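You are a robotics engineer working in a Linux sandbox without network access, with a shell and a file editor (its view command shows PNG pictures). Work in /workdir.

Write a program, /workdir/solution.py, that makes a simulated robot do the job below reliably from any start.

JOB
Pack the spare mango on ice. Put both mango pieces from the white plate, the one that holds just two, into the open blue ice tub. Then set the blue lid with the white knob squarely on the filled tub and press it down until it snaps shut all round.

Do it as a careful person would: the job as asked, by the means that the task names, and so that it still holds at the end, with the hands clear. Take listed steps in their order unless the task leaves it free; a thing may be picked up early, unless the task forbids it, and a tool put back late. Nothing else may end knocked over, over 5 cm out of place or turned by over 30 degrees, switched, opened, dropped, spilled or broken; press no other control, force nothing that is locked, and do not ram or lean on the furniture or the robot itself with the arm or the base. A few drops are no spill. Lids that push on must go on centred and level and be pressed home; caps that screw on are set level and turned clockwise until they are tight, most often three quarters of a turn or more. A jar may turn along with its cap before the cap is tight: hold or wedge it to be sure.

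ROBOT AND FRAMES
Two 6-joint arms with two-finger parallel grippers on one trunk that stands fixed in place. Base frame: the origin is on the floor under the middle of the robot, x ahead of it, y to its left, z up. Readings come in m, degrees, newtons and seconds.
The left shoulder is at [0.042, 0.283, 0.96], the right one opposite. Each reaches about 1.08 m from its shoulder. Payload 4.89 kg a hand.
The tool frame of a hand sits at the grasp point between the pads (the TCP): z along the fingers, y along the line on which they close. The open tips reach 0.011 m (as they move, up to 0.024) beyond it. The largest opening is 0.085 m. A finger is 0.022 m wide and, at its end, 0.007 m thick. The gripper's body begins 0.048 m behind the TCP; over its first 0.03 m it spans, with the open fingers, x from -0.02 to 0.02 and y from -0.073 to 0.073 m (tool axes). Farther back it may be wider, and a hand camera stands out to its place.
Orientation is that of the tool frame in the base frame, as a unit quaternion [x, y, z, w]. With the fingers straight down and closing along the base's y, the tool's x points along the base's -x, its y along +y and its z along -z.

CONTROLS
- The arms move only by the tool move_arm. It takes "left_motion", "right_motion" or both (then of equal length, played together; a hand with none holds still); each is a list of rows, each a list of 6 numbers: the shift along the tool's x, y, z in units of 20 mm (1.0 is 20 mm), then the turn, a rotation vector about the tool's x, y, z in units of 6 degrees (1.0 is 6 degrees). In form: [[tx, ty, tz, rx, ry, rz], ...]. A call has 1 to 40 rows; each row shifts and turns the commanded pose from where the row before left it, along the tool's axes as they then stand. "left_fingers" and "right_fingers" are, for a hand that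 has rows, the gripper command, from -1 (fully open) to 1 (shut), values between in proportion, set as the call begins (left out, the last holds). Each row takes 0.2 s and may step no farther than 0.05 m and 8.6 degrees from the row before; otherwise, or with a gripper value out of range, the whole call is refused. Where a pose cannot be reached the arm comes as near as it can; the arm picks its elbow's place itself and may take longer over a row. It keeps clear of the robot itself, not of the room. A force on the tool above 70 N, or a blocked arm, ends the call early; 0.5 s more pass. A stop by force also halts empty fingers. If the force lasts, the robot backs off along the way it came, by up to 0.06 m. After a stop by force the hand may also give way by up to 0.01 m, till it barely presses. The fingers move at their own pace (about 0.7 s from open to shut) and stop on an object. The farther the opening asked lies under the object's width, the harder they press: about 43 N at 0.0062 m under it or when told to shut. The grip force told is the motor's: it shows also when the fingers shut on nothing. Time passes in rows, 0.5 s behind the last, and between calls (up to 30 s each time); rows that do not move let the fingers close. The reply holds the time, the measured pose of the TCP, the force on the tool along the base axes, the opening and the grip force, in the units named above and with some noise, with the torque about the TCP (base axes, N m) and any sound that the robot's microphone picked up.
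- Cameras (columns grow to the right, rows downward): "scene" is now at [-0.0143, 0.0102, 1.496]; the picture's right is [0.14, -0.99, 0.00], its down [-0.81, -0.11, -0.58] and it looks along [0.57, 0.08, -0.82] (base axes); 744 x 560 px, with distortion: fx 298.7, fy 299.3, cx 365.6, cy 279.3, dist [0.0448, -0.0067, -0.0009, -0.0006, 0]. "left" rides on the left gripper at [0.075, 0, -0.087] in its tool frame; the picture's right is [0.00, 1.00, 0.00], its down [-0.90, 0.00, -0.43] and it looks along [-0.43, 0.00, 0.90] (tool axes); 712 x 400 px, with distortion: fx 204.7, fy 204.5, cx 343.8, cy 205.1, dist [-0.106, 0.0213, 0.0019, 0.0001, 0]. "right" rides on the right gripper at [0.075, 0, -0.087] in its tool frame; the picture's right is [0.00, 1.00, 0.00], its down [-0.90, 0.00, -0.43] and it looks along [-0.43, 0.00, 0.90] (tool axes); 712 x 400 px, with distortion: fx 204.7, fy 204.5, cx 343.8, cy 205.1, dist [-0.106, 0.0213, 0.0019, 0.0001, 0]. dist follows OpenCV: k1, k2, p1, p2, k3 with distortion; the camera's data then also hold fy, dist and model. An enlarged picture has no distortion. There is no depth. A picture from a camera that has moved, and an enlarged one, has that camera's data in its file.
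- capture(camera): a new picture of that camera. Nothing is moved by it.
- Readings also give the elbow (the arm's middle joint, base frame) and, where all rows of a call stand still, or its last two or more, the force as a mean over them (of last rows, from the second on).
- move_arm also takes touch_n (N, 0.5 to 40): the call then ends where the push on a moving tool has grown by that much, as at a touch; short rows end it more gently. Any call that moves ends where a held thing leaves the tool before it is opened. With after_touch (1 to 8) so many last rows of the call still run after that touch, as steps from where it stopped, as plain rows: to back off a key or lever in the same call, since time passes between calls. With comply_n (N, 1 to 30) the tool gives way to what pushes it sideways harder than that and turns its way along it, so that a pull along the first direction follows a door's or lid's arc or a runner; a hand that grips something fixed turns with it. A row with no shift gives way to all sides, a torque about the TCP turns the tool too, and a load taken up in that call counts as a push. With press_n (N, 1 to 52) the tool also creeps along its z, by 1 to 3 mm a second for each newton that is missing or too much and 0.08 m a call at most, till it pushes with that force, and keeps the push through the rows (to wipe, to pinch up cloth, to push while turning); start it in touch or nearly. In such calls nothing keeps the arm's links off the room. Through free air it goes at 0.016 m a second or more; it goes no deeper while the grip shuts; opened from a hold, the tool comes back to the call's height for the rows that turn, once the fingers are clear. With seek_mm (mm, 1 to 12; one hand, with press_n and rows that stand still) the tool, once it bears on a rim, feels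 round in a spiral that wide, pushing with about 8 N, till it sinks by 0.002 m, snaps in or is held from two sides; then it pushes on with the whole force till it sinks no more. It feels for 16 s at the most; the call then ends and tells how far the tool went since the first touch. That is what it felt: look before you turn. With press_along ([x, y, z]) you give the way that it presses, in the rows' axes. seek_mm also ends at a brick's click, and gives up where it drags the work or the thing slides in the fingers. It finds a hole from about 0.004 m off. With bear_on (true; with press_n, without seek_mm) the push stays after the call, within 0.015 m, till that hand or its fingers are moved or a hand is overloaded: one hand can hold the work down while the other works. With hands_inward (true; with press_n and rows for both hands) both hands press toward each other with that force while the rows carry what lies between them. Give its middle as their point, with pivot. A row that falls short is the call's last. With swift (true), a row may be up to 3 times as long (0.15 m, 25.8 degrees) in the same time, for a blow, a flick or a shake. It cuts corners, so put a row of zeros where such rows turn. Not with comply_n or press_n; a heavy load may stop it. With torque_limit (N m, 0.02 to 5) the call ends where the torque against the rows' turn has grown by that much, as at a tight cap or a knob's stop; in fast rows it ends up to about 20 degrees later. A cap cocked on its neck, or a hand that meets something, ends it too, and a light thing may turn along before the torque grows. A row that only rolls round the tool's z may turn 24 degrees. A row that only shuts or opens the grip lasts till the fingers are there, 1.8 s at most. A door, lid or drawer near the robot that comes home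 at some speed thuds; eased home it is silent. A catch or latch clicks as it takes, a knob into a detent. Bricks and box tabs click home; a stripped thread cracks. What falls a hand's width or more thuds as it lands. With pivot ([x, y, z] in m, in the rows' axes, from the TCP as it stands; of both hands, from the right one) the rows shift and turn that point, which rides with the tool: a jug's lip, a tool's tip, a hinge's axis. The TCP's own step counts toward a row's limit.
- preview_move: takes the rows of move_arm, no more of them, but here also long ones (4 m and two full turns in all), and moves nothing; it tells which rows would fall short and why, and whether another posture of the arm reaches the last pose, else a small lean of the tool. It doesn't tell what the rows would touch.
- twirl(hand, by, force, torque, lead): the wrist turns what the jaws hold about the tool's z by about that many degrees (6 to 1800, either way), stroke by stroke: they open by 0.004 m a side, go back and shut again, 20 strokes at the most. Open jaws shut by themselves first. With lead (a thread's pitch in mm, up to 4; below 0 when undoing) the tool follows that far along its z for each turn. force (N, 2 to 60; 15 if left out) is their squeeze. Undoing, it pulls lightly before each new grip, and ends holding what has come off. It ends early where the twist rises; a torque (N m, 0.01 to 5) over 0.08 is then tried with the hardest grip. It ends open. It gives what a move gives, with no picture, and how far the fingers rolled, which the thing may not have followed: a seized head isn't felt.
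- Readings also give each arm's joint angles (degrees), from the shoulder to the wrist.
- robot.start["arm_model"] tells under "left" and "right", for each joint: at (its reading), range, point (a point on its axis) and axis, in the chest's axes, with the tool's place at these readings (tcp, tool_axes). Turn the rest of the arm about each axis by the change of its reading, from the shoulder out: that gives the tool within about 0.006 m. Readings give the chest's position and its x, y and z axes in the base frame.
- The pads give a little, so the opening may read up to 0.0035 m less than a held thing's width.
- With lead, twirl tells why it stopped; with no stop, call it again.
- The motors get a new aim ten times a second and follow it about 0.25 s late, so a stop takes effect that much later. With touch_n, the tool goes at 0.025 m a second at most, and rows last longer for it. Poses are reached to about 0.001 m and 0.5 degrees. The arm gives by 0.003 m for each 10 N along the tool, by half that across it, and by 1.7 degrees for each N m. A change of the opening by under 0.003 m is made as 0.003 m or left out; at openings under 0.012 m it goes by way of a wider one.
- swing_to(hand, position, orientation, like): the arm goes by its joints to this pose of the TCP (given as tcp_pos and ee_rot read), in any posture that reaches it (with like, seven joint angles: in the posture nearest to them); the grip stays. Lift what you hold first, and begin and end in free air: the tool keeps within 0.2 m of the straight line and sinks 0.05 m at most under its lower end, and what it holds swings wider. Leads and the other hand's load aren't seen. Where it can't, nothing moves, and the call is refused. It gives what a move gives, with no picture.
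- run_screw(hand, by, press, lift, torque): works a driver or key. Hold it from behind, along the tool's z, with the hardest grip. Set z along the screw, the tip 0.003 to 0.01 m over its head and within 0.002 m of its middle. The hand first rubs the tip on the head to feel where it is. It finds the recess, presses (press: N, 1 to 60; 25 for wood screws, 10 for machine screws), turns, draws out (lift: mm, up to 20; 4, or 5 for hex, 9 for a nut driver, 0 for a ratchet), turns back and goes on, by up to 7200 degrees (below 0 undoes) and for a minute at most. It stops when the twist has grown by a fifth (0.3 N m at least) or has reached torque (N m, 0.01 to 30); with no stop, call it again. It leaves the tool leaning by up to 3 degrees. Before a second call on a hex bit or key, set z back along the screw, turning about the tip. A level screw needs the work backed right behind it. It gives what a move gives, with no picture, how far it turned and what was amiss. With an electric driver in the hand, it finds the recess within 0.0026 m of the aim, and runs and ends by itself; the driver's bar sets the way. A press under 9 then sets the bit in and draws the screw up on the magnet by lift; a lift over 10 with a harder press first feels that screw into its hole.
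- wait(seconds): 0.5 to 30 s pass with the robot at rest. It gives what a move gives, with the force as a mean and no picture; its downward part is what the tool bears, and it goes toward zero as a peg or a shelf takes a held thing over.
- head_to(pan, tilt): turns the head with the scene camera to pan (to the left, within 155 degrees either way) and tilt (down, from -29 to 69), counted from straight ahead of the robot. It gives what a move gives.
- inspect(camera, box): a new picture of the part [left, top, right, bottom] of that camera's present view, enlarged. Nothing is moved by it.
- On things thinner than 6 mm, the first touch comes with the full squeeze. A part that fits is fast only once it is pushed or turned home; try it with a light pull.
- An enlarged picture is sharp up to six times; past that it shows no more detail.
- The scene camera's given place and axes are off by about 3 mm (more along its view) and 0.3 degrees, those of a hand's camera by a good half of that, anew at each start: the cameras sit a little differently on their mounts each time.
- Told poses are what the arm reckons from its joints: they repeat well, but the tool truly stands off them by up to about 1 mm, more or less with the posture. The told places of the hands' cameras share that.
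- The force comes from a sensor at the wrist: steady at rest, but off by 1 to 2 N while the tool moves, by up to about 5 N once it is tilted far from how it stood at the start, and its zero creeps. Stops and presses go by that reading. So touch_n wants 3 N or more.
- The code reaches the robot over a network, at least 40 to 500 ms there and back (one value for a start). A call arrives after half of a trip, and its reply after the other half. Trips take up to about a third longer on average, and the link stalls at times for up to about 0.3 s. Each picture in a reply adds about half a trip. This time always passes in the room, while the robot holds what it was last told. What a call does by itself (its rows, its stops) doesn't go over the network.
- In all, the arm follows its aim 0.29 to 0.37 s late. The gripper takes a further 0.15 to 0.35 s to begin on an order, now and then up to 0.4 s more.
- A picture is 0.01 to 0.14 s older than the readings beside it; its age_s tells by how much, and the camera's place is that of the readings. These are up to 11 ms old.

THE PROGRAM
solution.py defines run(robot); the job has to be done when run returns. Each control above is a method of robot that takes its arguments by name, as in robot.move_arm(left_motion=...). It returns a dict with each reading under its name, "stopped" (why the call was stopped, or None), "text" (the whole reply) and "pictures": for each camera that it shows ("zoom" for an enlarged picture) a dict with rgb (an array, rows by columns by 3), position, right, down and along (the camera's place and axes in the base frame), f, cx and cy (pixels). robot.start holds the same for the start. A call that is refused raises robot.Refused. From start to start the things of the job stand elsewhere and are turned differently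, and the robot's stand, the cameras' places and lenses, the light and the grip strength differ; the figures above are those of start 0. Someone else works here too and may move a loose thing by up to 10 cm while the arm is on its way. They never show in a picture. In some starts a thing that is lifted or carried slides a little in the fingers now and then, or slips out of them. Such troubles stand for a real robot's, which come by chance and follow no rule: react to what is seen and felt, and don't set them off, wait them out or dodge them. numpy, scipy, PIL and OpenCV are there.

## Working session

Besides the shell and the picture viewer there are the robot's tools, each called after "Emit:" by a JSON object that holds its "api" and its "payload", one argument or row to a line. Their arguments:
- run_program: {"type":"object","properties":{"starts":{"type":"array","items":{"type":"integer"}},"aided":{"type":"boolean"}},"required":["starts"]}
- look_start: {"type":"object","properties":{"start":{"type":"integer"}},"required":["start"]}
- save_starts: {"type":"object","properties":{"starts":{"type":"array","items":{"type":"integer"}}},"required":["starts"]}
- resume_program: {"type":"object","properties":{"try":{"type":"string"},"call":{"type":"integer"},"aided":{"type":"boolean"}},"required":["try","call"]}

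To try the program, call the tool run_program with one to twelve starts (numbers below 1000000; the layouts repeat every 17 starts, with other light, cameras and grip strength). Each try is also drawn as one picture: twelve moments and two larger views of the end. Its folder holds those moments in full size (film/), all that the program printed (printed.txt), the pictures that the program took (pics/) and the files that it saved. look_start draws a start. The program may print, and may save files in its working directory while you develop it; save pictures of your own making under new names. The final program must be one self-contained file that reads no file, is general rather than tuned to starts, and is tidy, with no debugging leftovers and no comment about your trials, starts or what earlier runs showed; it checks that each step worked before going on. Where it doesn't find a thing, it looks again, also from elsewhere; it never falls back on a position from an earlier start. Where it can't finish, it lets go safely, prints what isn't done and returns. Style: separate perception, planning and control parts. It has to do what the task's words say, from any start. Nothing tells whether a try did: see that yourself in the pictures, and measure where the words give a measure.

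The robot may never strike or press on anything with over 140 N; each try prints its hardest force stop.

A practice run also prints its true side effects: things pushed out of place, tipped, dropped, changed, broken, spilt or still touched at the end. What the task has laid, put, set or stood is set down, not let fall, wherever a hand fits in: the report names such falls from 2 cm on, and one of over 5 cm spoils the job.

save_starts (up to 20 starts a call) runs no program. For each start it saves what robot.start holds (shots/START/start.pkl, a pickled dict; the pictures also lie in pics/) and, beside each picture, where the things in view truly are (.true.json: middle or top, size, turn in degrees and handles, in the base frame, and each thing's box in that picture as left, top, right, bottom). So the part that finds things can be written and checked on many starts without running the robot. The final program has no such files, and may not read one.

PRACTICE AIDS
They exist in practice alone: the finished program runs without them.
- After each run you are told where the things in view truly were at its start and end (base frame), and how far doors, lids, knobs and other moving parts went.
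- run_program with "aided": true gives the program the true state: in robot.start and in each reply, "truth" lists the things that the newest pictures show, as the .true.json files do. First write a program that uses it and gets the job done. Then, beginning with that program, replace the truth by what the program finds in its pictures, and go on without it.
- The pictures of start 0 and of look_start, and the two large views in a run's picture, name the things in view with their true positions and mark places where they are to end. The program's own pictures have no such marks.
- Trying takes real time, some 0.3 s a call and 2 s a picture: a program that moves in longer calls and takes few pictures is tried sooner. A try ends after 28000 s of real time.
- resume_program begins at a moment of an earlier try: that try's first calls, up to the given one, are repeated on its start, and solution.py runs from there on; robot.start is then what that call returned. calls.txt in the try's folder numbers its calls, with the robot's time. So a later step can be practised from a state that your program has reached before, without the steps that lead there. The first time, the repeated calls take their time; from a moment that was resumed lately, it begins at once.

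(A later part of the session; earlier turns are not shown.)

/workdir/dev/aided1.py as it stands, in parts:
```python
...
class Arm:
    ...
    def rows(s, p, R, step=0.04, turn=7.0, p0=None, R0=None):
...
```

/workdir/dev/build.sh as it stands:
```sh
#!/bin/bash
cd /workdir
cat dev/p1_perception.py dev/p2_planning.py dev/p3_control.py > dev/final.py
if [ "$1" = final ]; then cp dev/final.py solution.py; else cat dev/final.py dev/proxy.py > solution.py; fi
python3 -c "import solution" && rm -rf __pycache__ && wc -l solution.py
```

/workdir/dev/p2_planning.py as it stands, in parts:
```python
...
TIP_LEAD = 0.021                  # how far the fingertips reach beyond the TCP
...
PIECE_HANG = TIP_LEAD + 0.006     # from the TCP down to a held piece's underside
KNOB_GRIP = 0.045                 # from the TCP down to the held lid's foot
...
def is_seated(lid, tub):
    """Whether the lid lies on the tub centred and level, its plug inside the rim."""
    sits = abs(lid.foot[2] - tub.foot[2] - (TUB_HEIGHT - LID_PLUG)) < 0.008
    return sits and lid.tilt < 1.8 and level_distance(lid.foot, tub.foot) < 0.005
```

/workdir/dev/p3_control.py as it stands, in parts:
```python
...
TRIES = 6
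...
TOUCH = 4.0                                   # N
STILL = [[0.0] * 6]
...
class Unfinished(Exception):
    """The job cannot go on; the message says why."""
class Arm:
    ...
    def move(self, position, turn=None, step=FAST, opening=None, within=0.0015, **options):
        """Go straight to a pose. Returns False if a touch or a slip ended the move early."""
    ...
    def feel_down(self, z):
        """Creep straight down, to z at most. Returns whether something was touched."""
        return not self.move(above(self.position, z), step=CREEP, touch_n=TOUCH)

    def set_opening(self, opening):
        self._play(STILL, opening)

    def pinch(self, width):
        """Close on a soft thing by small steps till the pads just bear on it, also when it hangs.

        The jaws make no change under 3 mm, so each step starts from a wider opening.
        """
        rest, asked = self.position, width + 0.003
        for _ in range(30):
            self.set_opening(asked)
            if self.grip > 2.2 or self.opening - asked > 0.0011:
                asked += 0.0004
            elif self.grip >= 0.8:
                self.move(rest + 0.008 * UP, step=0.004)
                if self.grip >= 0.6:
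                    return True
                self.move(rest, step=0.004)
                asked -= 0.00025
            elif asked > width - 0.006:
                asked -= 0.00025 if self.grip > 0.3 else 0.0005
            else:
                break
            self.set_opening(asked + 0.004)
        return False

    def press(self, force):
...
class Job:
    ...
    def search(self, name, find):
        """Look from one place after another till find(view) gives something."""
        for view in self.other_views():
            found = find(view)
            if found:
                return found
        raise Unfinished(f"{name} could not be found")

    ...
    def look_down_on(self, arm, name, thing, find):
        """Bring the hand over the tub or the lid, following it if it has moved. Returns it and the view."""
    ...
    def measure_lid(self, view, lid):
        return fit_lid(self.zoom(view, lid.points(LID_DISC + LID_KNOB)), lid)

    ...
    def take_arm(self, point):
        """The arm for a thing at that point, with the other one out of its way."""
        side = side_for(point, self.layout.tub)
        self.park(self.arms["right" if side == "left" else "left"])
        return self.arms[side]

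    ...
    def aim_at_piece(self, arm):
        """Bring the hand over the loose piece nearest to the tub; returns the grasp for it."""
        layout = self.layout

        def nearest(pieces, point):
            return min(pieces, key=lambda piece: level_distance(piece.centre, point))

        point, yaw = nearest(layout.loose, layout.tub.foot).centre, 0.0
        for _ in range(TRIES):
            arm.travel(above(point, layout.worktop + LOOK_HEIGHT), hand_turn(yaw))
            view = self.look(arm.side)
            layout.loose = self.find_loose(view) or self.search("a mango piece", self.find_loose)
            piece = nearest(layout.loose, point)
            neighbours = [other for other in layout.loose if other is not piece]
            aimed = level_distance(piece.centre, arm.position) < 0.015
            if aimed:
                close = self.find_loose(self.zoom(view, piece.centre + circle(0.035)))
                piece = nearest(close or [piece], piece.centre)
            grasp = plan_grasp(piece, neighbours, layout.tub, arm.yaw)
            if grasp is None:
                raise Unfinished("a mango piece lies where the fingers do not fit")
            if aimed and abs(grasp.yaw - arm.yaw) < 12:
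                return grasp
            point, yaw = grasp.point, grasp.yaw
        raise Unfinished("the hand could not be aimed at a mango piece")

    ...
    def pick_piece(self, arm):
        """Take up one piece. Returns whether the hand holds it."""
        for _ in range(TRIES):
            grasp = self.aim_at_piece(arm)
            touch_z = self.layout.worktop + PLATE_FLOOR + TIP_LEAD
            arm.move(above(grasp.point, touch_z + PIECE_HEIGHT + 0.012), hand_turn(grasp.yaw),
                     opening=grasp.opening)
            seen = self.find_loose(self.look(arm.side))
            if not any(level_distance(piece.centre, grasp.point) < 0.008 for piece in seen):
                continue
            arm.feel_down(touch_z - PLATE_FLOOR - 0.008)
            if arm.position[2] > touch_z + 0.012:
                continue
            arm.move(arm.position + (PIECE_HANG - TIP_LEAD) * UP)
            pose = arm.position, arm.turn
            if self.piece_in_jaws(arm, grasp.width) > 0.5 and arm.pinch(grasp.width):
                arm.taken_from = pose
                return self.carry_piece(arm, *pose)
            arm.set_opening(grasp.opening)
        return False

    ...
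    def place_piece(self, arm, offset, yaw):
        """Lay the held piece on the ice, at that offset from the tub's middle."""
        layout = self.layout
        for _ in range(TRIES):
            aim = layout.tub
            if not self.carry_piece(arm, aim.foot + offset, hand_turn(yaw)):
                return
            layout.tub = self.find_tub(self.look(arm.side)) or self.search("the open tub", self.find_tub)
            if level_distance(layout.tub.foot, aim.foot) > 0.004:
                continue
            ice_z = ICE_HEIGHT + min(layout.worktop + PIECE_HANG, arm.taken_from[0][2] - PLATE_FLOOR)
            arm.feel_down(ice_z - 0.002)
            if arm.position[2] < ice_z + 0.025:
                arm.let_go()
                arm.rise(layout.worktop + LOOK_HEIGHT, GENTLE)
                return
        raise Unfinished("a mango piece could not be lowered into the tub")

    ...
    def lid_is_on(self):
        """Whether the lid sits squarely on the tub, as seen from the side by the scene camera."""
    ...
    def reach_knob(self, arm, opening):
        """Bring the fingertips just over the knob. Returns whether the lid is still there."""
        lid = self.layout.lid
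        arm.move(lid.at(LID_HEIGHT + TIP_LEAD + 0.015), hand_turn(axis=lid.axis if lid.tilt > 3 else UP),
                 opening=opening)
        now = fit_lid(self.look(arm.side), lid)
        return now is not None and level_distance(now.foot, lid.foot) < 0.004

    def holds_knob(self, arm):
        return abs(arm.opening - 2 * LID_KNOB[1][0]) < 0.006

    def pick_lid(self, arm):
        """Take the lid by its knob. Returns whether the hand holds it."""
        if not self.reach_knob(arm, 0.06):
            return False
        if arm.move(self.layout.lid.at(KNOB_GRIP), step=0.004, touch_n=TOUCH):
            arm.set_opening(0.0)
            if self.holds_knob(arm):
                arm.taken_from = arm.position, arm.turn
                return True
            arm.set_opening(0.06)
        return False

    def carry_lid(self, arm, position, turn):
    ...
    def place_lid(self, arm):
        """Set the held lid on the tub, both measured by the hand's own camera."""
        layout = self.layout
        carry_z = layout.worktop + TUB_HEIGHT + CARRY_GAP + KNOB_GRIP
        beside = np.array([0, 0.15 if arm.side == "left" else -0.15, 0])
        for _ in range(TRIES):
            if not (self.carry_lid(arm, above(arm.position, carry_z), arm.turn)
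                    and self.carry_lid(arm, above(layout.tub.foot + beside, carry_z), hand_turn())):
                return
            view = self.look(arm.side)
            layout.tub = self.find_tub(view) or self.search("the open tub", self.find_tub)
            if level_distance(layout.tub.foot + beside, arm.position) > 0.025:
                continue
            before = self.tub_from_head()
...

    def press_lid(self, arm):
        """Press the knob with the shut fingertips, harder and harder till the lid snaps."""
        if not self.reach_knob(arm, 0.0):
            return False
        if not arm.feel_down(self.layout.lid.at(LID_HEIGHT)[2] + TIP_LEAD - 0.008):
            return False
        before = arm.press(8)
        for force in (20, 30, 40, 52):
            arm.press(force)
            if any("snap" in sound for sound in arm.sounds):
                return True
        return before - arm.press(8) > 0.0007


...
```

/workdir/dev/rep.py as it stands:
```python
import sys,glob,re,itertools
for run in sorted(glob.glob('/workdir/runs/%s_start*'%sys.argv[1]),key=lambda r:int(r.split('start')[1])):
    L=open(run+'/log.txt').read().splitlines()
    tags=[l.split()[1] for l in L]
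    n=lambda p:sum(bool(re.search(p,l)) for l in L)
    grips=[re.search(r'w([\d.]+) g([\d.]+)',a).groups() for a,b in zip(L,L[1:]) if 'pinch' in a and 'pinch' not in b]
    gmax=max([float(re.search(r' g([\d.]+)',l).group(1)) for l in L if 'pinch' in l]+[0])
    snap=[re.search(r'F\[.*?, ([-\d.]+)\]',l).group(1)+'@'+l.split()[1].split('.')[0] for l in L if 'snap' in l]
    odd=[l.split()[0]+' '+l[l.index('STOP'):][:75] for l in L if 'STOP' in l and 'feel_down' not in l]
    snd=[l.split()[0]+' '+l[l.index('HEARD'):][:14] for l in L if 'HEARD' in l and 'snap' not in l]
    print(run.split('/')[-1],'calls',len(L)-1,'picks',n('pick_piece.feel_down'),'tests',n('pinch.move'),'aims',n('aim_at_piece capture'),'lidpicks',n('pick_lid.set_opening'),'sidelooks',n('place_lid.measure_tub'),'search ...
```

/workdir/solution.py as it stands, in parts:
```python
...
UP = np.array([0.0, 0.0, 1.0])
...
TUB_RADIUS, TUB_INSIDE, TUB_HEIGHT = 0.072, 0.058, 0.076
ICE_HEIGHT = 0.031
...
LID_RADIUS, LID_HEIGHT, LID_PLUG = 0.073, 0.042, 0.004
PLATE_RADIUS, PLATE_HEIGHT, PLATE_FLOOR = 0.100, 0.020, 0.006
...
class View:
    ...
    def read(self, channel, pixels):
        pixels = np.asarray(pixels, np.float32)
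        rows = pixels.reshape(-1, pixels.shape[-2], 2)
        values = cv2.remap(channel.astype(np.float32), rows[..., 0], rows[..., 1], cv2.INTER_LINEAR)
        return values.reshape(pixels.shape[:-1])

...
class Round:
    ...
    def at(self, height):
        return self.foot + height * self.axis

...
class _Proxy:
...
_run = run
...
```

```bash
cd /workdir && python3 - <<'E'
import re
p=open('dev/p3_control.py').read()
def sub(a,b):
    global p
    assert p.count(a)==1,(p.count(a),a)
    p=p.replace(a,b)

sub('''        rest, asked = self.position, width + 0.003
        for _ in range(30):
            self.set_opening(asked)
            if self.grip > 2.2 or self.opening - asked > 0.0011:
                asked += 0.0004
            elif self.grip >= 0.8:
                self.move(rest + 0.008 * UP, step=0.004)
                if self.grip >= 0.6:
                    return True
                self.move(rest, step=0.004)
                asked -= 0.00025
            elif asked > width - 0.006:
                asked -= 0.00025 if self.grip > 0.3 else 0.0005
            else:
                break
            self.set_opening(asked + 0.004)
        return False
''','''        rest, asked, step = self.position, width + 0.003, 0.0005
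        for _ in range(40):
            self.set_opening(asked)
            if self.grip > 0.3:
                step = 0.00025
            if self.stopped or self.grip > 2.2 or self.opening - asked > 0.0011:
                asked += 0.0004
            elif self.grip >= 0.8:
                self.move(rest + 0.008 * UP, step=0.004)
                if self.grip >= 0.6:
                    return True
                self.move(rest, step=0.004)
                asked -= step
            elif asked > width - 0.006:
                asked -= step
            else:
                break
            self.set_opening(asked + 0.004)
        return False
''')

sub('''        """Take up one piece. Returns whether the hand holds it."""
        for _ in range(TRIES):
''','''        """Take up one piece. Returns whether the hand holds it."""
        last_touch = np.inf
        for _ in range(TRIES):
''')
sub('''            arm.feel_down(touch_z - PLATE_FLOOR - 0.008)
            if arm.position[2] > touch_z + 0.012:
                continue
''','''            arm.feel_down(touch_z - PLATE_FLOOR - 0.015)
            if arm.position[2] > touch_z + 0.012 and abs(arm.position[2] - last_touch) > 0.004:
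                last_touch = arm.position[2]    # maybe on the piece itself: aim again
                continue
''')
sub('''            ice_z = ICE_HEIGHT + min(layout.worktop + PIECE_HANG, arm.taken_from[0][2] - PLATE_FLOOR)
''','''            floor_z = min(arm.taken_from[0][2] - PLATE_FLOOR, layout.worktop + PIECE_HANG + 0.006)
            ice_z = floor_z + ICE_HEIGHT
''')

sub('''        layout = self.layout
        arm = self.take_arm(layout.lid.foot)
        for _ in range(TRIES):
            layout.lid, view = self.look_down_on(arm, "the lid", layout.lid, self.find_lid)
            layout.lid = self.measure_lid(view, layout.lid) or layout.lid
            if self.lid_is_on():
                if self.press_lid(arm):
                    return
            elif self.pick_lid(arm):
                self.place_lid(arm)
        raise Unfinished("the lid did not snap shut")
''','''        arm = self.take_arm(self.layout.lid.foot)
        for _ in range(2 * TRIES):
            self.look_at_lid(arm)
            if self.lid_is_on():
                if not self.touch_knob(arm):
                    continue
                snapped = self.press_lid(arm)
                self.look_at_lid(arm)
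                if snapped and self.lid_is_on():
                    return
                if snapped:
                    raise Unfinished("the lid snapped, but does not look square on the tub")
            if self.pick_lid(arm):
                self.place_lid(arm)
        raise Unfinished("the lid did not snap shut")

    def look_at_lid(self, arm):
        lid, view = self.look_down_on(arm, "the lid", self.layout.lid, self.find_lid)
        self.layout.lid = self.measure_lid(view, lid) or lid
''')
sub('''        if arm.move(self.layout.lid.at(KNOB_GRIP), step=0.004, touch_n=TOUCH):
            arm.set_opening(0.0)
            if self.holds_knob(arm):
                arm.taken_from = arm.position, arm.turn
                return True
            arm.set_opening(0.06)
        return False
''','''        lid = self.layout.lid
        if not arm.move(lid.at(KNOB_GRIP), step=0.004, touch_n=TOUCH):
            if np.linalg.norm(arm.position - lid.at(KNOB_GRIP)) > 0.008:
                return False
            arm.move(arm.position + 0.008 * lid.axis)
        arm.set_opening(0.0)
        if not self.holds_knob(arm):
            arm.set_opening(0.06)
            return False
        arm.taken_from = arm.position, arm.turn
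        return True
''')
sub('''        beside = np.array([0, 0.15 if arm.side == "left" else -0.15, 0])
''','''        beside = np.array([-0.02, 0.15 if arm.side == "left" else -0.15, 0])
''')
sub('''    def press_lid(self, arm):
        """Press the knob with the shut fingertips, harder and harder till the lid snaps."""
        if not self.reach_knob(arm, 0.0):
            return False
        if not arm.feel_down(self.layout.lid.at(LID_HEIGHT)[2] + TIP_LEAD - 0.008):
            return False
        before''','''    def touch_knob(self, arm):
        """Set the shut fingertips on the knob. Returns whether they bear on it."""
        knob_top = self.layout.lid.at(LID_HEIGHT)[2]
        return self.reach_knob(arm, 0.0) and arm.feel_down(knob_top + TIP_LEAD - 0.012)

    def press_lid(self, arm):
        """Press harder and harder till the lid is heard to snap or has sunk. Returns whether it did."""
        before''')
open('dev/p3_control.py','w').write(p)

p=open('dev/p2_planning.py').read()
sub("(TUB_HEIGHT - LID_PLUG)) < 0.008","(TUB_HEIGHT - LID_PLUG)) < 0.02")
open('dev/p2_planning.py','w').write(p)
E
cat > dev/fake.py <<'E'


# ---- development only: faked troubles, to exercise the recovery code
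import os as _os, re as _re
_CASES = __CASES__
class _Fake:
    def __init__(s, robot, case):
        s._r = robot; s.Refused = robot.Refused; s.case = case; s.done = False; s.hits = 0; s.fingers = {}
        s.shift = np.array(list(case[3]) + [0.0]) if case[0] == 'move' else np.zeros(3)
        s.start = s.skew(dict(robot.start))
        if case[0] == 'blind': s.start['pictures']['scene']['rgb'] = s.start['pictures']['scene']['rgb'] * 0 + 30
    def skew(s, r):
        if r.get('pictures'):
            r['pictures'] = {k: dict(p, position=np.array(p['position']) + s.shift) for k, p in r['pictures'].items()}
        return r
    def __getattr__(s, name):
        def f(**kw):
            tag = '.'.join(x.name for x in _tb.extract_stack())
            for side in ('left', 'right'):
                if side + '_fingers' in kw: s.fingers[side] = kw[side + '_fingers']
            if not s.done and s.case[0] in ('drop', 'move') and name == 'move_arm' and _re.search(s.case[1], tag):
                s.hits += 1
                if s.hits == s.case[2]:
                    s.done = True
                    print('FAKE', s.case)
                    if s.case[0] == 'move': s.shift = np.zeros(3)
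                    else:
                        side = 'left' if 'left_motion' in kw else 'right'; rows = kw[side + '_motion']
                        n = max(1, int(round(s.case[3] * len(rows))))
                        r = s._r.move_arm(**{side + '_motion': rows[:n]})
                        w = r[side + '_grip_width']
                        s._r.move_arm(**{side + '_motion': STILL, side + '_fingers': 1 - 2 * (w + 0.006) / 0.085})
                        r = s._r.move_arm(**{side + '_motion': STILL, side + '_fingers': s.fingers[side]})
                        print('dropped at', r[side + '_tcp_pos'])
                        r['stopped'] = 'stopped: the held thing left the tool (fake)'
                        return r
            if s.case[0] == 'blind' and name == 'capture' and s.hits < s.case[1]:
                s.hits += 1; r = s._r.capture(**kw)
                for p in r['pictures'].values(): p['rgb'] = p['rgb'] * 0 + 30
                return r
            return s.skew(getattr(s._r, name)(**kw))
        return f
def run(robot):
    key = (round(robot.start['left_tcp_pos'][0], 4), round(robot.start['right_tcp_pos'][0], 4))
    m = _re.search(r'start(\d+)', _os.getcwd())
    print('cwd', _os.getcwd(), key)
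    case = _CASES[int(m.group(1)) % len(_CASES)] if m else _CASES[int(key[0] * 1e4 + key[1] * 1e4) % len(_CASES)]
    p = _Proxy(_Fake(robot, case))
    _run(p)
    print('calls', p.n, 'clock', p.clock)
E
cat > dev/mkfake.sh <<'E'
#!/bin/bash
# usage: mkfake.sh '<python list of cases>'
cd /workdir && dev/build.sh >/dev/null && python3 - "$1" <<'P'
import sys
open('solution.py','a').write(open('dev/fake.py').read().replace('__CASES__',sys.argv[1]))
P
python3 -c "import solution" && rm -rf __pycache__ && echo ok
E
chmod +x dev/mkfake.sh; dev/build.sh
```

```text
1052 solution.py
```

Emit:
{"api": "run_program", "payload": {
  "starts": [8220]
}}

```text
start 8220: the program ran to its end; ended at 194 s after 143 calls; force stops 0; side effects: none; picture: runs/017_start8220/film.png
truly, at the start (base frame, m): mango piece middle [0.608, 0.101, 0.867], turned -91.0 degrees; ice tub middle [0.58, -0.121, 0.888], turned -107.0 degrees; mango piece middle [0.61, 0.16, 0.867], turned -90.0 degrees; ice tub lid middle [0.61, -0.3, 0.871], turned -90.0 degrees; drinking glass middle [0.79, -0.32, 0.912], turned -50.0 degrees; drinking glass middle [0.8, -0.45, 0.912], turned -30.0 degrees; side plate middle [0.61, 0.13, 0.86], turned -90.0 degrees; drinking glass middle [0.775, -0.2, 0.912], turned -70.0 degrees; mango piece middle [0.895, 0.232, 1.126], turned -67.0 degrees; mango piece middle [0.907, 0.26, 1.17], turned -100.0 degrees; mango piece middle [0.918, 0.241, 1.109], turned 113.0 degrees; blender speed dial middle [0.845, 0.25, 0.936], turned to 0.0 degrees (shut 0.0, open 120.0); spoon middle [0.765, 0.29, 0.859], turned -84.0 degrees; mango piece middle [0.931, 0.254, 1.156], turned -106.0 degrees; tea strainer middle [0.785, 0.075, 0.874], turned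 78.0 degrees; mango piece middle [0.936, 0.244, 1.164], turned 124.0 degrees
truly, at the end (base frame, m): mango piece middle [0.557, -0.123, 0.891], turned 3.0 degrees; ice tub middle [0.58, -0.121, 0.888], turned -107.0 degrees; mango piece middle [0.602, -0.104, 0.892], turned 27.0 degrees; ice tub lid middle [0.58, -0.121, 0.943], turned -90.0 degrees
truly, parts that move: blender speed dial turns from 0 (shut) to 120 (open) degrees: 0 at the start, 0 to 0 on the way, 0 at the end; pulse button slides from 0 (shut) to 3 (open) mm: -0 at the start, -0 to -0 on the way, -0 at the end; left counter cupboard door turns from 0 (shut) to 108 (open) degrees: 0 at the start, 0 to 0 on the way, 0 at the end; right counter cupboard door turns from 0 (shut) to 108 (open) degrees: 0 at the start, 0 to 0 on the way, 0 at the end
Both mango pieces are in the tub and its lid is snapped shut.
calls 143 clock 193.8
```

```bash
cd /workdir && dev/mkfake.sh "[('drop','pick_piece.carry_piece',1,1.0),('drop','place_piece.carry_piece',1,0.3),('drop','place_piece.carry_piece',1,0.55),('drop','place_piece.carry_piece',2,0.7),('drop','place_piece.carry_piece',1,0.8),('drop','place_piece.carry_piece',2,1.0),('drop','carry_lid',1,1.0),('drop','carry_lid',2,1.0),('drop','carry_lid',3,0.2),('drop','carry_lid',3,0.4),('drop','carry_lid',3,0.6),('drop','carry_lid',3,0.85)]"
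```

```text
ok
```

Emit:
{"api": "run_program", "payload": {
  "starts": [24,25],
  "aided": true
}}

```text
start 24: the program ran to its end; ended at 255 s after 178 calls; force stops 0; side effects: none; picture: runs/018_start24/film.png
truly, at the start (base frame, m): mango piece middle [0.608, 0.151, 0.867], turned -91.0 degrees; ice tub middle [0.577, -0.043, 0.888], turned 129.0 degrees; mango piece middle [0.61, 0.21, 0.867], turned -90.0 degrees; ice tub lid middle [0.61, -0.25, 0.871], turned -90.0 degrees; drinking glass middle [0.775, -0.15, 0.912], turned -70.0 degrees; drinking glass middle [0.79, -0.27, 0.912], turned -50.0 degrees; side plate middle [0.61, 0.18, 0.86], turned -90.0 degrees; drinking glass middle [0.8, -0.4, 0.912], turned -30.0 degrees; drinking glass middle [0.785, -0.03, 0.912], turned -90.0 degrees
truly, at the end (base frame, m): mango piece middle [0.556, -0.057, 0.892], turned 31.0 degrees; ice tub middle [0.577, -0.044, 0.888], turned 129.0 degrees; mango piece middle [0.594, -0.025, 0.891], turned 44.0 degrees
truly, parts that move: blender speed dial turns from 0 (shut) to 120 (open) degrees: 0 at the start, 0 to 0 on the way, 0 at the end; pulse button slides from 0 (shut) to 3 (open) mm: -0 at the start, -0 to -0 on the way, -0 at the end; left counter cupboard door turns from 0 (shut) to 108 (open) degrees: 0 at the start, 0 to 0 on the way, 0 at the end; right counter cupboard door turns from 0 (shut) to 108 (open) degrees: 0 at the start, 0 to 0 on the way, 0 at the end
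cwd /workdir/runs/018_start24 (0.4475, 0.5059)
FAKE ('drop', 'pick_piece.carry_piece', 1, 1.0)
dropped at [0.6062, 0.1537, 0.967]
Both mango pieces are in the tub and its lid is snapped shut.
calls 176 clock 254.7

start 25: the program ran to its end; ended at 273 s after 169 calls; force stops 0; side effects: none; picture: runs/018_start25/film.png
truly, at the start (base frame, m): mango piece middle [0.608, 0.152, 0.867], turned -91.0 degrees; ice tub middle [0.546, -0.054, 0.888], turned -24.0 degrees; mango piece middle [0.61, 0.21, 0.867], turned -90.0 degrees; side plate middle [0.61, 0.18, 0.86], turned -90.0 degrees; ice cube middle [0.546, -0.054, 0.87], turned -24.0 degrees; ice cube middle [0.581, -0.07, 0.87], turned -24.0 degrees; ice cube middle [0.571, -0.026, 0.87], turned 48.0 degrees; mango piece middle [0.895, 0.283, 1.126], turned -67.0 degrees; ice tub lid middle [0.61, -0.25, 0.871], turned -90.0 degrees; mango piece middle [0.907, 0.31, 1.17], turned -100.0 degrees; mango piece middle [0.918, 0.291, 1.109], turned 113.0 degrees; blender speed dial middle [0.845, 0.3, 0.936], turned to 0.0 degrees (shut 0.0, open 120.0); spoon middle [0.765, 0.34, 0.859], turned -84.0 degrees; tea strainer middle [0.785, 0.125, 0.874], turned 78.0 degrees; clear filler cap middle [0.94, 0.3, 1.243], turned 123.0 degrees; blender lid middle [0.94, 0.3, 1.234], turned 123.0 degrees
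truly, at the end (base frame, m): mango piece middle [0.522, -0.064, 0.891], turned -156.0 degrees; ice tub middle [0.546, -0.054, 0.888], turned -24.0 degrees; mango piece middle [0.567, -0.035, 0.892], turned 35.0 degrees
truly, parts that move: blender speed dial turns from 0 (shut) to 120 (open) degrees: 0 at the start, 0 to 0 on the way, 0 at the end; pulse button slides from 0 (shut) to 3 (open) mm: -0 at the start, -0 to -0 on the way, -0 at the end; right counter cupboard door turns from 0 (shut) to 108 (open) degrees: 0 at the start, 0 to 0 on the way, 0 at the end
cwd /workdir/runs/018_start25 (0.5103, 0.4485)
FAKE ('drop', 'place_piece.carry_piece', 1, 0.3)
dropped at [0.5836, 0.0895, 0.9703]
Both mango pieces are in the tub and its lid is snapped shut.
calls 167 clock 272.4
```

Emit:
{"api": "run_program", "payload": {
  "starts": [26,27,28,29,30,31,32,33,34,35],
  "aided": true
}}

```text
start 26: the program ran to its end; ended at 235 s after 158 calls; force stops 0; side effects: none; picture: runs/019_start26/film.png
truly, at the start (base frame, m): mango piece middle [0.608, 0.101, 0.867], turned -91.0 degrees; ice tub middle [0.58, -0.121, 0.888], turned -107.0 degrees; mango piece middle [0.61, 0.16, 0.867], turned -90.0 degrees; side plate middle [0.61, 0.13, 0.86], turned -90.0 degrees; ice cube middle [0.61, -0.098, 0.87], turned 37.0 degrees; ice tub lid middle [0.61, -0.3, 0.871], turned -90.0 degrees; ice cube middle [0.611, -0.143, 0.87], turned -35.0 degrees; tea strainer middle [0.785, 0.075, 0.874], turned 78.0 degrees; drinking glass middle [0.775, -0.2, 0.912], turned -70.0 degrees; drinking glass middle [0.785, -0.08, 0.912], turned -90.0 degrees; drinking glass middle [0.79, -0.32, 0.912], turned -50.0 degrees
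truly, at the end (base frame, m): mango piece middle [0.56, -0.123, 0.891], turned 6.0 degrees; ice tub middle [0.579, -0.121, 0.888], turned -107.0 degrees; mango piece middle [0.603, -0.109, 0.892], turned 24.0 degrees; ice tub lid middle [0.579, -0.121, 0.943], turned -90.0 degrees
truly, parts that move: blender speed dial turns from 0 (shut) to 120 (open) degrees: 0 at the start, 0 to 0 on the way, 0 at the end; pulse button slides from 0 (shut) to 3 (open) mm: -0 at the start, -0 to -0 on the way, -0 at the end; left counter cupboard door turns from 0 (shut) to 108 (open) degrees: 0 at the start, 0 to 0 on the way, 0 at the end; right counter cupboard door turns from 0 (shut) to 108 (open) degrees: 0 at the start, 0 to 0 on the way, 0 at the end
cwd /workdir/runs/019_start26 (0.4646, 0.5022)
FAKE ('drop', 'place_piece.carry_piece', 1, 0.55)
dropped at [0.5754, -0.0242, 0.9706]
Both mango pieces are in the tub and its lid is snapped shut.
calls 156 clock 235.0

start 27: the program ran to its end; ended at 262 s after 173 calls; force stops 0; side effects: none; picture: runs/019_start27/film.png
truly, at the start (base frame, m): mango piece middle [0.608, 0.151, 0.867], turned -91.0 degrees; ice tub middle [0.629, -0.034, 0.888], turned 103.0 degrees; mango piece middle [0.61, 0.21, 0.867], turned -90.0 degrees; ice tub lid middle [0.61, -0.25, 0.871], turned -90.0 degrees; drinking glass middle [0.775, -0.15, 0.912], turned -70.0 degrees; side plate middle [0.61, 0.18, 0.86], turned -90.0 degrees; drinking glass middle [0.79, -0.27, 0.912], turned -50.0 degrees; mango piece middle [0.895, 0.282, 1.126], turned -67.0 degrees; mango piece middle [0.907, 0.31, 1.17], turned -100.0 degrees; drinking glass middle [0.785, -0.03, 0.912], turned -90.0 degrees; mango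 piece middle [0.918, 0.291, 1.109], turned 113.0 degrees; drinking glass middle [0.8, -0.4, 0.912], turned -30.0 degrees; clear filler cap middle [0.94, 0.3, 1.243], turned 123.0 degrees; blender lid middle [0.94, 0.3, 1.234], turned 123.0 degrees
truly, at the end (base frame, m): mango piece middle [0.601, -0.035, 0.891], turned 3.0 degrees; ice tub middle [0.628, -0.035, 0.888], turned 103.0 degrees; mango piece middle [0.645, -0.024, 0.893], turned 27.0 degrees
truly, parts that move: blender speed dial turns from 0 (shut) to 120 (open) degrees: 0 at the start, 0 to 0 on the way, 0 at the end; pulse button slides from 0 (shut) to 3 (open) mm: -0 at the start, -0 to -0 on the way, -0 at the end; left counter cupboard door turns from 0 (shut) to 108 (open) degrees: 0 at the start, 0 to 0 on the way, 0 at the end; right counter cupboard door turns from 0 (shut) to 108 (open) degrees: 0 at the start, 0 to 0 on the way, 0 at the end
cwd /workdir/runs/019_start27 (0.4962, 0.5216)
FAKE ('drop', 'place_piece.carry_piece', 2, 0.7)
dropped at [0.6381, 0.0508, 0.9727]
Both mango pieces are in the tub and its lid is snapped shut.
calls 171 clock 261.6

start 28: the program ran to its end; ended at 162 s after 128 calls; force stops 0; side effects: bowl mango was dropped, not set down; mango piece was let fall 7 cm into its place; picture: runs/019_start28/film.png
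truly, at the start (base frame, m): mango piece middle [0.658, 0.101, 0.867], turned -91.0 degrees; ice tub middle [0.64, -0.061, 0.888], turned 2.0 degrees; mango piece middle [0.66, 0.16, 0.867], turned -90.0 degrees; ice tub lid middle [0.66, -0.3, 0.871], turned -90.0 degrees; drinking glass middle [0.825, -0.2, 0.912], turned -70.0 degrees; drinking glass middle [0.84, -0.32, 0.912], turned -50.0 degrees; side plate middle [0.66, 0.13, 0.86], turned -90.0 degrees
truly, at the end (base frame, m): mango piece middle [0.607, -0.035, 0.869], turned -164.0 degrees; ice tub middle [0.64, -0.061, 0.888], turned 2.0 degrees; mango piece middle [0.621, -0.082, 0.892], turned 39.0 degrees
truly, parts that move: blender speed dial turns from 0 (shut) to 120 (open) degrees: 0 at the start, 0 to 0 on the way, 0 at the end; pulse button slides from 0 (shut) to 3 (open) mm: -0 at the start, -0 to -0 on the way, -0 at the end; left counter cupboard door turns from 0 (shut) to 108 (open) degrees: 0 at the start, 0 to 0 on the way, 0 at the end; right counter cupboard door turns from 0 (shut) to 108 (open) degrees: 0 at the start, 0 to 0 on the way, 0 at the end
cwd /workdir/runs/019_start28 (0.4439, 0.5051)
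FAKE ('drop', 'place_piece.carry_piece', 1, 0.8)
dropped at [0.6206, -0.024, 0.9706]
Both mango pieces are in the tub and its lid is snapped shut.
calls 126 clock 161.7

start 29: the program ran to its end; ended at 250 s after 141 calls; force stops 0; side effects: bowl mango was dropped, not set down; mango piece was let fall 6 cm into its place; picture: runs/019_start29/film.png
truly, at the start (base frame, m): mango piece middle [0.558, 0.101, 0.867], turned -91.0 degrees; ice tub middle [0.532, -0.093, 0.888], turned -112.0 degrees; mango piece middle [0.56, 0.16, 0.867], turned -90.0 degrees; drinking glass middle [0.74, -0.32, 0.912], turned -50.0 degrees; ice tub lid middle [0.56, -0.3, 0.871], turned -90.0 degrees; drinking glass middle [0.75, -0.45, 0.912], turned -30.0 degrees; drinking glass middle [0.725, -0.2, 0.912], turned -70.0 degrees; side plate middle [0.56, 0.13, 0.86], turned -90.0 degrees; ice cube middle [0.523, -0.056, 0.87], turned 104.0 degrees; ice cube middle [0.532, -0.093, 0.87], turned -112.0 degrees; ice cube middle [0.494, -0.091, 0.87], turned 176.0 degrees; ice cube middle [0.564, -0.073, 0.87], turned 32.0 degrees; drinking glass middle [0.735, -0.08, 0.912], turned -90.0 degrees; mango piece middle [0.845, 0.232, 1.126], turned -67.0 degrees; mango piece middle [0.857, 0.26, 1.17], turned -100.0 degrees; tea strainer middle [0.735, 0.075, 0.874], turned 78.0 degrees
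truly, at the end (base frame, m): mango piece middle [0.495, -0.091, 0.891], turned 2.0 degrees; ice tub middle [0.532, -0.093, 0.888], turned -112.0 degrees; mango piece middle [0.556, -0.081, 0.892], turned 19.0 degrees
truly, parts that move: blender speed dial turns from 0 (shut) to 120 (open) degrees: 0 at the start, 0 to 0 on the way, 0 at the end; pulse button slides from 0 (shut) to 3 (open) mm: -0 at the start, -0 to -0 on the way, -0 at the end; right counter cupboard door turns from 0 (shut) to 108 (open) degrees: 0 at the start, 0 to 0 on the way, 0 at the end
cwd /workdir/runs/019_start29 (0.4623, 0.6007)
FAKE ('drop', 'place_piece.carry_piece', 2, 1.0)
dropped at [0.5069, -0.0936, 0.972]
Both mango pieces are in the tub and its lid is snapped shut.
calls 139 clock 250.2

start 30: the program ran to its end; ended at 221 s after 141 calls; force stops 0; side effects: none; picture: runs/019_start30/film.png
truly, at the start (base frame, m): mango piece middle [0.658, 0.101, 0.867], turned -91.0 degrees; ice tub middle [0.594, -0.087, 0.888], turned 18.0 degrees; mango piece middle [0.66, 0.16, 0.867], turned -90.0 degrees; ice tub lid middle [0.66, -0.3, 0.871], turned -90.0 degrees; side plate middle [0.66, 0.13, 0.86], turned -90.0 degrees
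truly, at the end (base frame, m): mango piece middle [0.572, -0.084, 0.891], turned -5.0 degrees; ice tub middle [0.594, -0.087, 0.888], turned 18.0 degrees; mango piece middle [0.619, -0.082, 0.892], turned 3.0 degrees
truly, parts that move: blender speed dial turns from 0 (shut) to 120 (open) degrees: 0 at the start, 0 to 0 on the way, 0 at the end; pulse button slides from 0 (shut) to 3 (open) mm: -0 at the start, -0 to -0 on the way, -0 at the end; left counter cupboard door turns from 0 (shut) to 108 (open) degrees: 0 at the start, 0 to 0 on the way, 0 at the end; right counter cupboard door turns from 0 (shut) to 108 (open) degrees: 0 at the start, 0 to 0 on the way, 0 at the end
cwd /workdir/runs/019_start30 (0.4463, 0.4956)
FAKE ('drop', 'carry_lid', 1, 1.0)
dropped at [0.6583, -0.3011, 0.9901]
Both mango pieces are in the tub and its lid is snapped shut.
calls 139 clock 220.4

start 31: the program ran to its end; ended at 201 s after 146 calls; force stops 0; side effects: none; picture: runs/019_start31/film.png
truly, at the start (base frame, m): mango piece middle [0.558, 0.201, 0.867], turned -91.0 degrees; ice tub middle [0.508, 0.018, 0.888], turned -145.0 degrees; mango piece middle [0.56, 0.26, 0.867], turned -90.0 degrees; ice tub lid middle [0.56, -0.2, 0.871], turned -90.0 degrees; drinking glass middle [0.725, -0.1, 0.912], turned -70.0 degrees; drinking glass middle [0.74, -0.22, 0.912], turned -50.0 degrees; mango piece middle [0.845, 0.332, 1.126], turned -67.0 degrees; side plate middle [0.56, 0.23, 0.86], turned -90.0 degrees; mango piece middle [0.857, 0.36, 1.17], turned -100.0 degrees; mango piece middle [0.868, 0.341, 1.109], turned 113.0 degrees; ice cube middle [0.52, 0.054, 0.87], turned 71.0 degrees; mango piece middle [0.882, 0.354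, 1.156], turned -106.0 degrees; mango piece middle [0.886, 0.344, 1.164], turned 124.0 degrees; blender lid middle [0.89, 0.35, 1.234], turned 123.0 degrees; drinking glass middle [0.75, -0.35, 0.912], turned -30.0 degrees; mango piece middle [0.897, 0.331, 1.14], turned -165.0 degrees
truly, at the end (base frame, m): mango piece middle [0.489, 0.004, 0.891], turned 43.0 degrees; ice tub middle [0.507, 0.018, 0.888], turned -145.0 degrees; mango piece middle [0.519, 0.041, 0.892], turned 59.0 degrees; side plate middle [0.56, 0.23, 0.86], turned -90.0 degrees
truly, parts that move: blender speed dial turns from 0 (shut) to 120 (open) degrees: 0 at the start, 0 to 0 on the way, 0 at the end; pulse button slides from 0 (shut) to 3 (open) mm: -0 at the start, -0 to -0 on the way, -0 at the end; left counter cupboard door turns from 0 (shut) to 108 (open) degrees: 0 at the start, 0 to 0 on the way, 0 at the end; right counter cupboard door turns from 0 (shut) to 108 (open) degrees: 0 at the start, 0 to 0 on the way, 0 at the end
cwd /workdir/runs/019_start31 (0.5108, 0.5297)
FAKE ('drop', 'carry_lid', 2, 1.0)
dropped at [0.4855, -0.1346, 0.9922]
Both mango pieces are in the tub and its lid is snapped shut.
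calls 144 clock 201.0

start 32: the program ran to its end; ended at 247 s after 149 calls; force stops 0; side effects: none; picture: runs/019_start32/film.png
truly, at the start (base frame, m): mango piece middle [0.608, 0.151, 0.867], turned -91.0 degrees; ice tub middle [0.577, -0.05, 0.888], turned -92.0 degrees; mango piece middle [0.61, 0.21, 0.867], turned -90.0 degrees; ice tub lid middle [0.61, -0.25, 0.871], turned -90.0 degrees; ice cube middle [0.6, -0.02, 0.87], turned 52.0 degrees; side plate middle [0.61, 0.18, 0.86], turned -90.0 degrees; drinking glass middle [0.775, -0.15, 0.912], turned -70.0 degrees; mango piece middle [0.895, 0.282, 1.126], turned -67.0 degrees; drinking glass middle [0.79, -0.27, 0.912], turned -50.0 degrees; mango piece middle [0.907, 0.31, 1.17], turned -100.0 degrees; drinking glass middle [0.785, -0.03, 0.912], turned -90.0 degrees; mango piece middle [0.918, 0.291, 1.109], turned 113.0 degrees; blender speed dial middle [0.845, 0.3, 0.936], turned to 0.0 degrees (shut 0.0, open 120.0); spoon middle [0.765, 0.34, 0.859], turned -84.0 degrees; blender lid middle [0.94, 0.3, 1.234], turned 123.0 degrees; tea strainer middle [0.785, 0.125, 0.874], turned 78.0 degrees
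truly, at the end (base frame, m): mango piece middle [0.554, -0.053, 0.891], turned 17.0 degrees; ice tub middle [0.577, -0.049, 0.888], turned -92.0 degrees; mango piece middle [0.596, -0.028, 0.892], turned 39.0 degrees
truly, parts that move: blender speed dial turns from 0 (shut) to 120 (open) degrees: 0 at the start, 0 to 0 on the way, 0 at the end; pulse button slides from 0 (shut) to 3 (open) mm: -0 at the start, -0 to -0 on the way, -0 at the end; left counter cupboard door turns from 0 (shut) to 108 (open) degrees: 0 at the start, 0 to 0 on the way, 0 at the end; right counter cupboard door turns from 0 (shut) to 108 (open) degrees: 0 at the start, 0 to 0 on the way, 0 at the end
cwd /workdir/runs/019_start32 (0.503, 0.5322)
FAKE ('drop', 'carry_lid', 3, 0.2)
dropped at [0.5609, -0.1708, 0.985]
Both mango pieces are in the tub and its lid is snapped shut.
calls 147 clock 246.4

start 33: the program ran to its end; ended at 205 s after 156 calls; force stops 0; side effects: none; picture: runs/019_start33/film.png
truly, at the start (base frame, m): mango piece middle [0.558, 0.151, 0.867], turned -91.0 degrees; ice tub middle [0.578, -0.063, 0.888], turned 86.0 degrees; mango piece middle [0.56, 0.21, 0.867], turned -90.0 degrees; drinking glass middle [0.74, -0.27, 0.912], turned -50.0 degrees; ice tub lid middle [0.56, -0.25, 0.871], turned -90.0 degrees; side plate middle [0.56, 0.18, 0.86], turned -90.0 degrees; drinking glass middle [0.75, -0.4, 0.912], turned -30.0 degrees; mango piece middle [0.845, 0.282, 1.126], turned -67.0 degrees; drinking glass middle [0.725, -0.15, 0.912], turned -70.0 degrees; mango piece middle [0.857, 0.31, 1.17], turned -100.0 degrees; mango piece middle [0.868, 0.291, 1.109], turned 113.0 degrees; ice cube middle [0.598, -0.095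, 0.87], turned -58.0 degrees; mango piece middle [0.881, 0.304, 1.156], turned -106.0 degrees; blender speed dial middle [0.795, 0.3, 0.936], turned to 0.0 degrees (shut 0.0, open 120.0); mango piece middle [0.886, 0.294, 1.164], turned 124.0 degrees; spoon middle [0.715, 0.34, 0.859], turned -84.0 degrees
truly, at the end (base frame, m): mango piece middle [0.556, -0.054, 0.891], turned -17.0 degrees; ice tub middle [0.578, -0.061, 0.888], turned 87.0 degrees; mango piece middle [0.603, -0.062, 0.891], turned 0.0 degrees; side plate middle [0.56, 0.18, 0.86], turned -90.0 degrees
truly, parts that move: blender speed dial turns from 0 (shut) to 120 (open) degrees: 0 at the start, 0 to 0 on the way, 0 at the end; pulse button slides from 0 (shut) to 3 (open) mm: -0 at the start, -0 to -0 on the way, -0 at the end; left counter cupboard door turns from 0 (shut) to 108 (open) degrees: 0 at the start, 0 to 0 on the way, 0 at the end; right counter cupboard door turns from 0 (shut) to 108 (open) degrees: 0 at the start, 0 to 0 on the way, 0 at the end
cwd /workdir/runs/019_start33 (0.4985, 0.5829)
FAKE ('drop', 'carry_lid', 3, 0.4)
dropped at [0.565, -0.1592, 0.9874]
Both mango pieces are in the tub and its lid is snapped shut.
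calls 154 clock 204.7

start 34: the program ran to its end; ended at 191 s after 149 calls; force stops 0; side effects: none; picture: runs/019_start34/film.png
truly, at the start (base frame, m): mango piece middle [0.658, 0.151, 0.867], turned -91.0 degrees; ice tub middle [0.633, -0.029, 0.888], turned -113.0 degrees; mango piece middle [0.66, 0.21, 0.867], turned -90.0 degrees; side plate middle [0.66, 0.18, 0.86], turned -90.0 degrees; ice tub lid middle [0.66, -0.25, 0.871], turned -90.0 degrees; spoon middle [0.815, 0.34, 0.859], turned -84.0 degrees; drinking glass middle [0.825, -0.15, 0.912], turned -70.0 degrees; drinking glass middle [0.84, -0.27, 0.912], turned -50.0 degrees; mango piece middle [0.945, 0.282, 1.126], turned -67.0 degrees; blender speed dial middle [0.895, 0.3, 0.936], turned to 0.0 degrees (shut 0.0, open 120.0); tea strainer middle [0.835, 0.125, 0.874], turned 78.0 degrees
truly, at the end (base frame, m): mango piece middle [0.609, -0.028, 0.891], turned -6.0 degrees; ice tub middle [0.633, -0.029, 0.888], turned -113.0 degrees; mango piece middle [0.655, -0.015, 0.892], turned 19.0 degrees
truly, parts that move: blender speed dial turns from 0 (shut) to 120 (open) degrees: 0 at the start, 0 to 0 on the way, 0 at the end; pulse button slides from 0 (shut) to 3 (open) mm: -0 at the start, -0 to -0 on the way, -0 at the end; left counter cupboard door turns from 0 (shut) to 108 (open) degrees: 0 at the start, 0 to 0 on the way, 0 at the end; right counter cupboard door turns from 0 (shut) to 108 (open) degrees: 0 at the start, 0 to 0 on the way, 0 at the end
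cwd /workdir/runs/019_start34 (0.5023, 0.5049)
FAKE ('drop', 'carry_lid', 3, 0.6)
dropped at [0.6246, -0.0891, 0.9909]
Both mango pieces are in the tub and its lid is snapped shut.
calls 147 clock 190.7

start 35: the program ran to its end; ended at 258 s after 159 calls; force stops 0; side effects: none; picture: runs/019_start35/film.png
truly, at the start (base frame, m): mango piece middle [0.658, 0.101, 0.867], turned -91.0 degrees; ice tub middle [0.613, -0.058, 0.888], turned -2.0 degrees; mango piece middle [0.66, 0.16, 0.867], turned -90.0 degrees; ice tub lid middle [0.66, -0.3, 0.871], turned -90.0 degrees; side plate middle [0.66, 0.13, 0.86], turned -90.0 degrees
truly, at the end (base frame, m): mango piece middle [0.593, -0.07, 0.891], turned 36.0 degrees; ice tub middle [0.612, -0.058, 0.888], turned -2.0 degrees; mango piece middle [0.637, -0.062, 0.892], turned -16.0 degrees
truly, parts that move: blender speed dial turns from 0 (shut) to 120 (open) degrees: 0 at the start, 0 to 0 on the way, 0 at the end; pulse button slides from 0 (shut) to 3 (open) mm: -0 at the start, -0 to -0 on the way, -0 at the end; left counter cupboard door turns from 0 (shut) to 108 (open) degrees: 0 at the start, 0 to 0 on the way, 0 at the end; right counter cupboard door turns from 0 (shut) to 108 (open) degrees: 0 at the start, 0 to 0 on the way, 0 at the end
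cwd /workdir/runs/019_start35 (0.4357, 0.4968)
FAKE ('drop', 'carry_lid', 3, 0.85)
dropped at [0.6074, -0.0881, 0.992]
Both mango pieces are in the tub and its lid is snapped shut.
calls 157 clock 257.4
```

```bash
cd /workdir && python3 dev/rep.py 019; for s in 26 27 32 33 34; do echo == $s; grep -A14 'fake' runs/019_start$s/log.txt | grep -o '^#[0-9]* [a-z_.]*\|\[\(piece\|lid\|tub\|plate\) [^]]*\][^]]*\]' | tr '\n' ' ' | cut -c1-900; echo; done
```

```text
019_start26 calls 156 picks 3 tests 5 aims 6 lidpicks 1 sidelooks 1 search 0 0.7/1.1/0.6 gmax 1.2 ['28.3@press_lid'] ['#38 STOP stopped: the held thing left the tool (fake) [piece [0.531, 0.023, 0.8'] 
019_start27 calls 171 picks 3 tests 3 aims 6 lidpicks 1 sidelooks 1 search 0 1.2/1.7/1.1 gmax 1.7 ['27.3@press_lid'] ['#80 STOP stopped: the held thing left the tool (fake) [piece [0.661, 0.074, 0.8'] 
019_start28 calls 126 picks 2 tests 2 aims 4 lidpicks 1 sidelooks 1 search 0 1.2/1.3 gmax 1.3 ['27.9@press_lid'] ['#37 STOP stopped: the held thing left the tool (fake) [piece [0.607, -0.035, 0.'] 
019_start29 calls 139 picks 2 tests 6 aims 4 lidpicks 1 sidelooks 1 search 0 1.4/0.8 gmax 1.4 ['40.0@press_lid'] ['#48 STOP stopped: the held thing left the tool (fake) [piece [0.494, -0.091, 0.'] 
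019_start30 calls 139 picks 2 tests 2 aims 4 lidpicks 2 sidelooks 1 search 0 0.8/1.6 gmax 1.6 ['28.5@press_lid'] ['#93 STOP stopped: the held thing left the tool (fake)'] 
019_start31 calls 144 picks 2 tests 2 aims 4 lidpicks 2 sidelooks 1 search 0 1.3/1.2 gmax 1.3 ['39.7@press_lid'] ['#97 STOP stopped: the held thing left the tool (fake) [lid [0.486, -0.134, 0.87'] 
019_start32 calls 147 picks 2 tests 2 aims 4 lidpicks 2 sidelooks 2 search 0 0.8/1.5 gmax 1.5 ['27.5@press_lid'] ['#99 STOP stopped: the held thing left the tool (fake) [lid [0.555, -0.203, 0.87'] 
019_start33 calls 154 picks 2 tests 2 aims 4 lidpicks 2 sidelooks 2 search 7 1.2/1.4 gmax 1.4 ['28.0@press_lid'] ['#99 STOP stopped: the held thing left the tool (fake) [tub [0.579, -0.061, 0.88'] 
019_start34 calls 147 picks 2 tests 2 aims 4 lidpicks 2 sidelooks 2 search 0 0.6/0.9 gmax 1.4 ['39.9@press_lid'] ['#98 STOP stopped: the held thing left the tool (fake) [lid [0.624, -0.088, 0.94'] 
019_start35 calls 157 picks 2 tests 4 aims 4 lidpicks 2 sidelooks 2 search 0 0.8/1.5 gmax 1.5 ['26.7@press_lid'] ['#108 STOP stopped: the held thing left the tool (fake) [lid [0.608, -0.088, 0.94'] 
== 26
#38 place_piece.carry_piece.move [piece [0.531, 0.023, 0.86] y20 t172] #39 place_piece.carry_piece.piece_in_jaws #40 place_piece.carry_piece.let_go.set_opening #41 look_into_tub.look_down_on.travel.rise.move #42 look_into_tub.look_down_on.travel.move #43 look_into_tub.look_down_on #44 look_into_tub.measure_tub #45 pick_piece.aim_at_piece.travel.move #46 pick_piece.aim_at_piece #47 pick_piece.aim_at_piece #48 pick_piece.aim_at_piece.travel.move #49 pick_piece.aim_at_piece #50 pick_piece.aim_at_piece #51 pick_piece.move #52 pick_piece 

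== 27
#80 place_piece.carry_piece.move [piece [0.661, 0.074, 0.867] y-74 t85] [lid [0.61, -0.25, 0.871] y-90 t0] #81 place_piece.carry_piece.piece_in_jaws #82 place_piece.carry_piece.let_go.set_opening #83 look_into_tub.look_down_on.travel.rise.move #84 look_into_tub.look_down_on.travel.move #85 look_into_tub.look_down_on #86 look_into_tub.measure_tub #87 pick_piece.aim_at_piece.travel.move #88 pick_piece.aim_at_piece #89 pick_piece.aim_at_piece #90 pick_piece.aim_at_piece.travel.move #91 pick_piece.aim_at_piece #92 pick_piece.aim_at_piece #93 pick_piece.move [lid [0.61, -0.25, 0.871] y-90 t0] #94 pick_piece 

== 32
#99 place_lid.carry_lid.move [lid [0.555, -0.203, 0.871] y-18 t0] #100 place_lid.carry_lid.set_opening #101 place_lid.carry_lid.let_go.set_opening #102 look_at_lid.look_down_on.travel.rise.move #103 look_at_lid.look_down_on.travel.move #104 look_at_lid.look_down_on #105 look_at_lid.look_down_on.travel.move #106 look_at_lid.look_down_on #107 look_at_lid.measure_lid #108 pick_lid.reach_knob.move #109 pick_lid.reach_knob #110 pick_lid.move #111 pick_lid.set_opening [lid [0.555, -0.201, 0.871] y-18 t0] #112 place_lid.carry_lid.move [lid [0.555, -0.201, 0.956] y-18 t0] #113 place_lid.carry_lid.move [lid [0.557, -0.198, 0.956] y-18 t0] 

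== 33
#99 place_lid.carry_lid.move [tub [0.579, -0.061, 0.888] y87 t0] [lid [0.571, -0.178, 0.911] y-92 t44] #100 place_lid.carry_lid.set_opening #101 place_lid.carry_lid.let_go.set_opening #102 look_at_lid.look_down_on.travel.rise.move #103 look_at_lid.look_down_on.travel.move #104 look_at_lid.look_down_on #105 look_at_lid.look_down_on.search.other_views #106 look_at_lid.look_down_on.search.other_views.park.travel.move #107 look_at_lid.look_down_on.search.other_views.park.travel.rise.move #108 look_at_lid.look_down_on.search.other_views.park.travel.move #109 look_at_lid.look_down_on.search.other_views #110 look_at_lid.look_down_on.search.other_views #111 look_at_lid.look_down_on.travel.move [plate [0.56, 0.18, 0.86] y-90 t0] #112 look_at_lid.look_down_on #113 look_at_lid.look_down_on.search.other_views 

== 34
#98 place_lid.carry_lid.move [lid [0.624, -0.088, 0.947] y-90 t0] #99 place_lid.carry_lid.set_opening #100 place_lid.carry_lid.let_go.set_opening #101 look_at_lid.look_down_on.travel.rise.move #102 look_at_lid.look_down_on.travel.move #103 look_at_lid.look_down_on #104 look_at_lid.measure_lid #105 lid_is_on #106 lid_is_on #107 pick_lid.reach_knob.move #108 pick_lid.reach_knob #109 pick_lid.move #110 pick_lid.set_opening [lid [0.624, -0.089, 0.947] y-90 t2] #111 place_lid.carry_lid.move [lid [0.624, -0.089, 0.967] y-90 t2] #112 place_lid.carry_lid.move [lid [0.613, -0.18, 0.969] y-90 t1] 
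```

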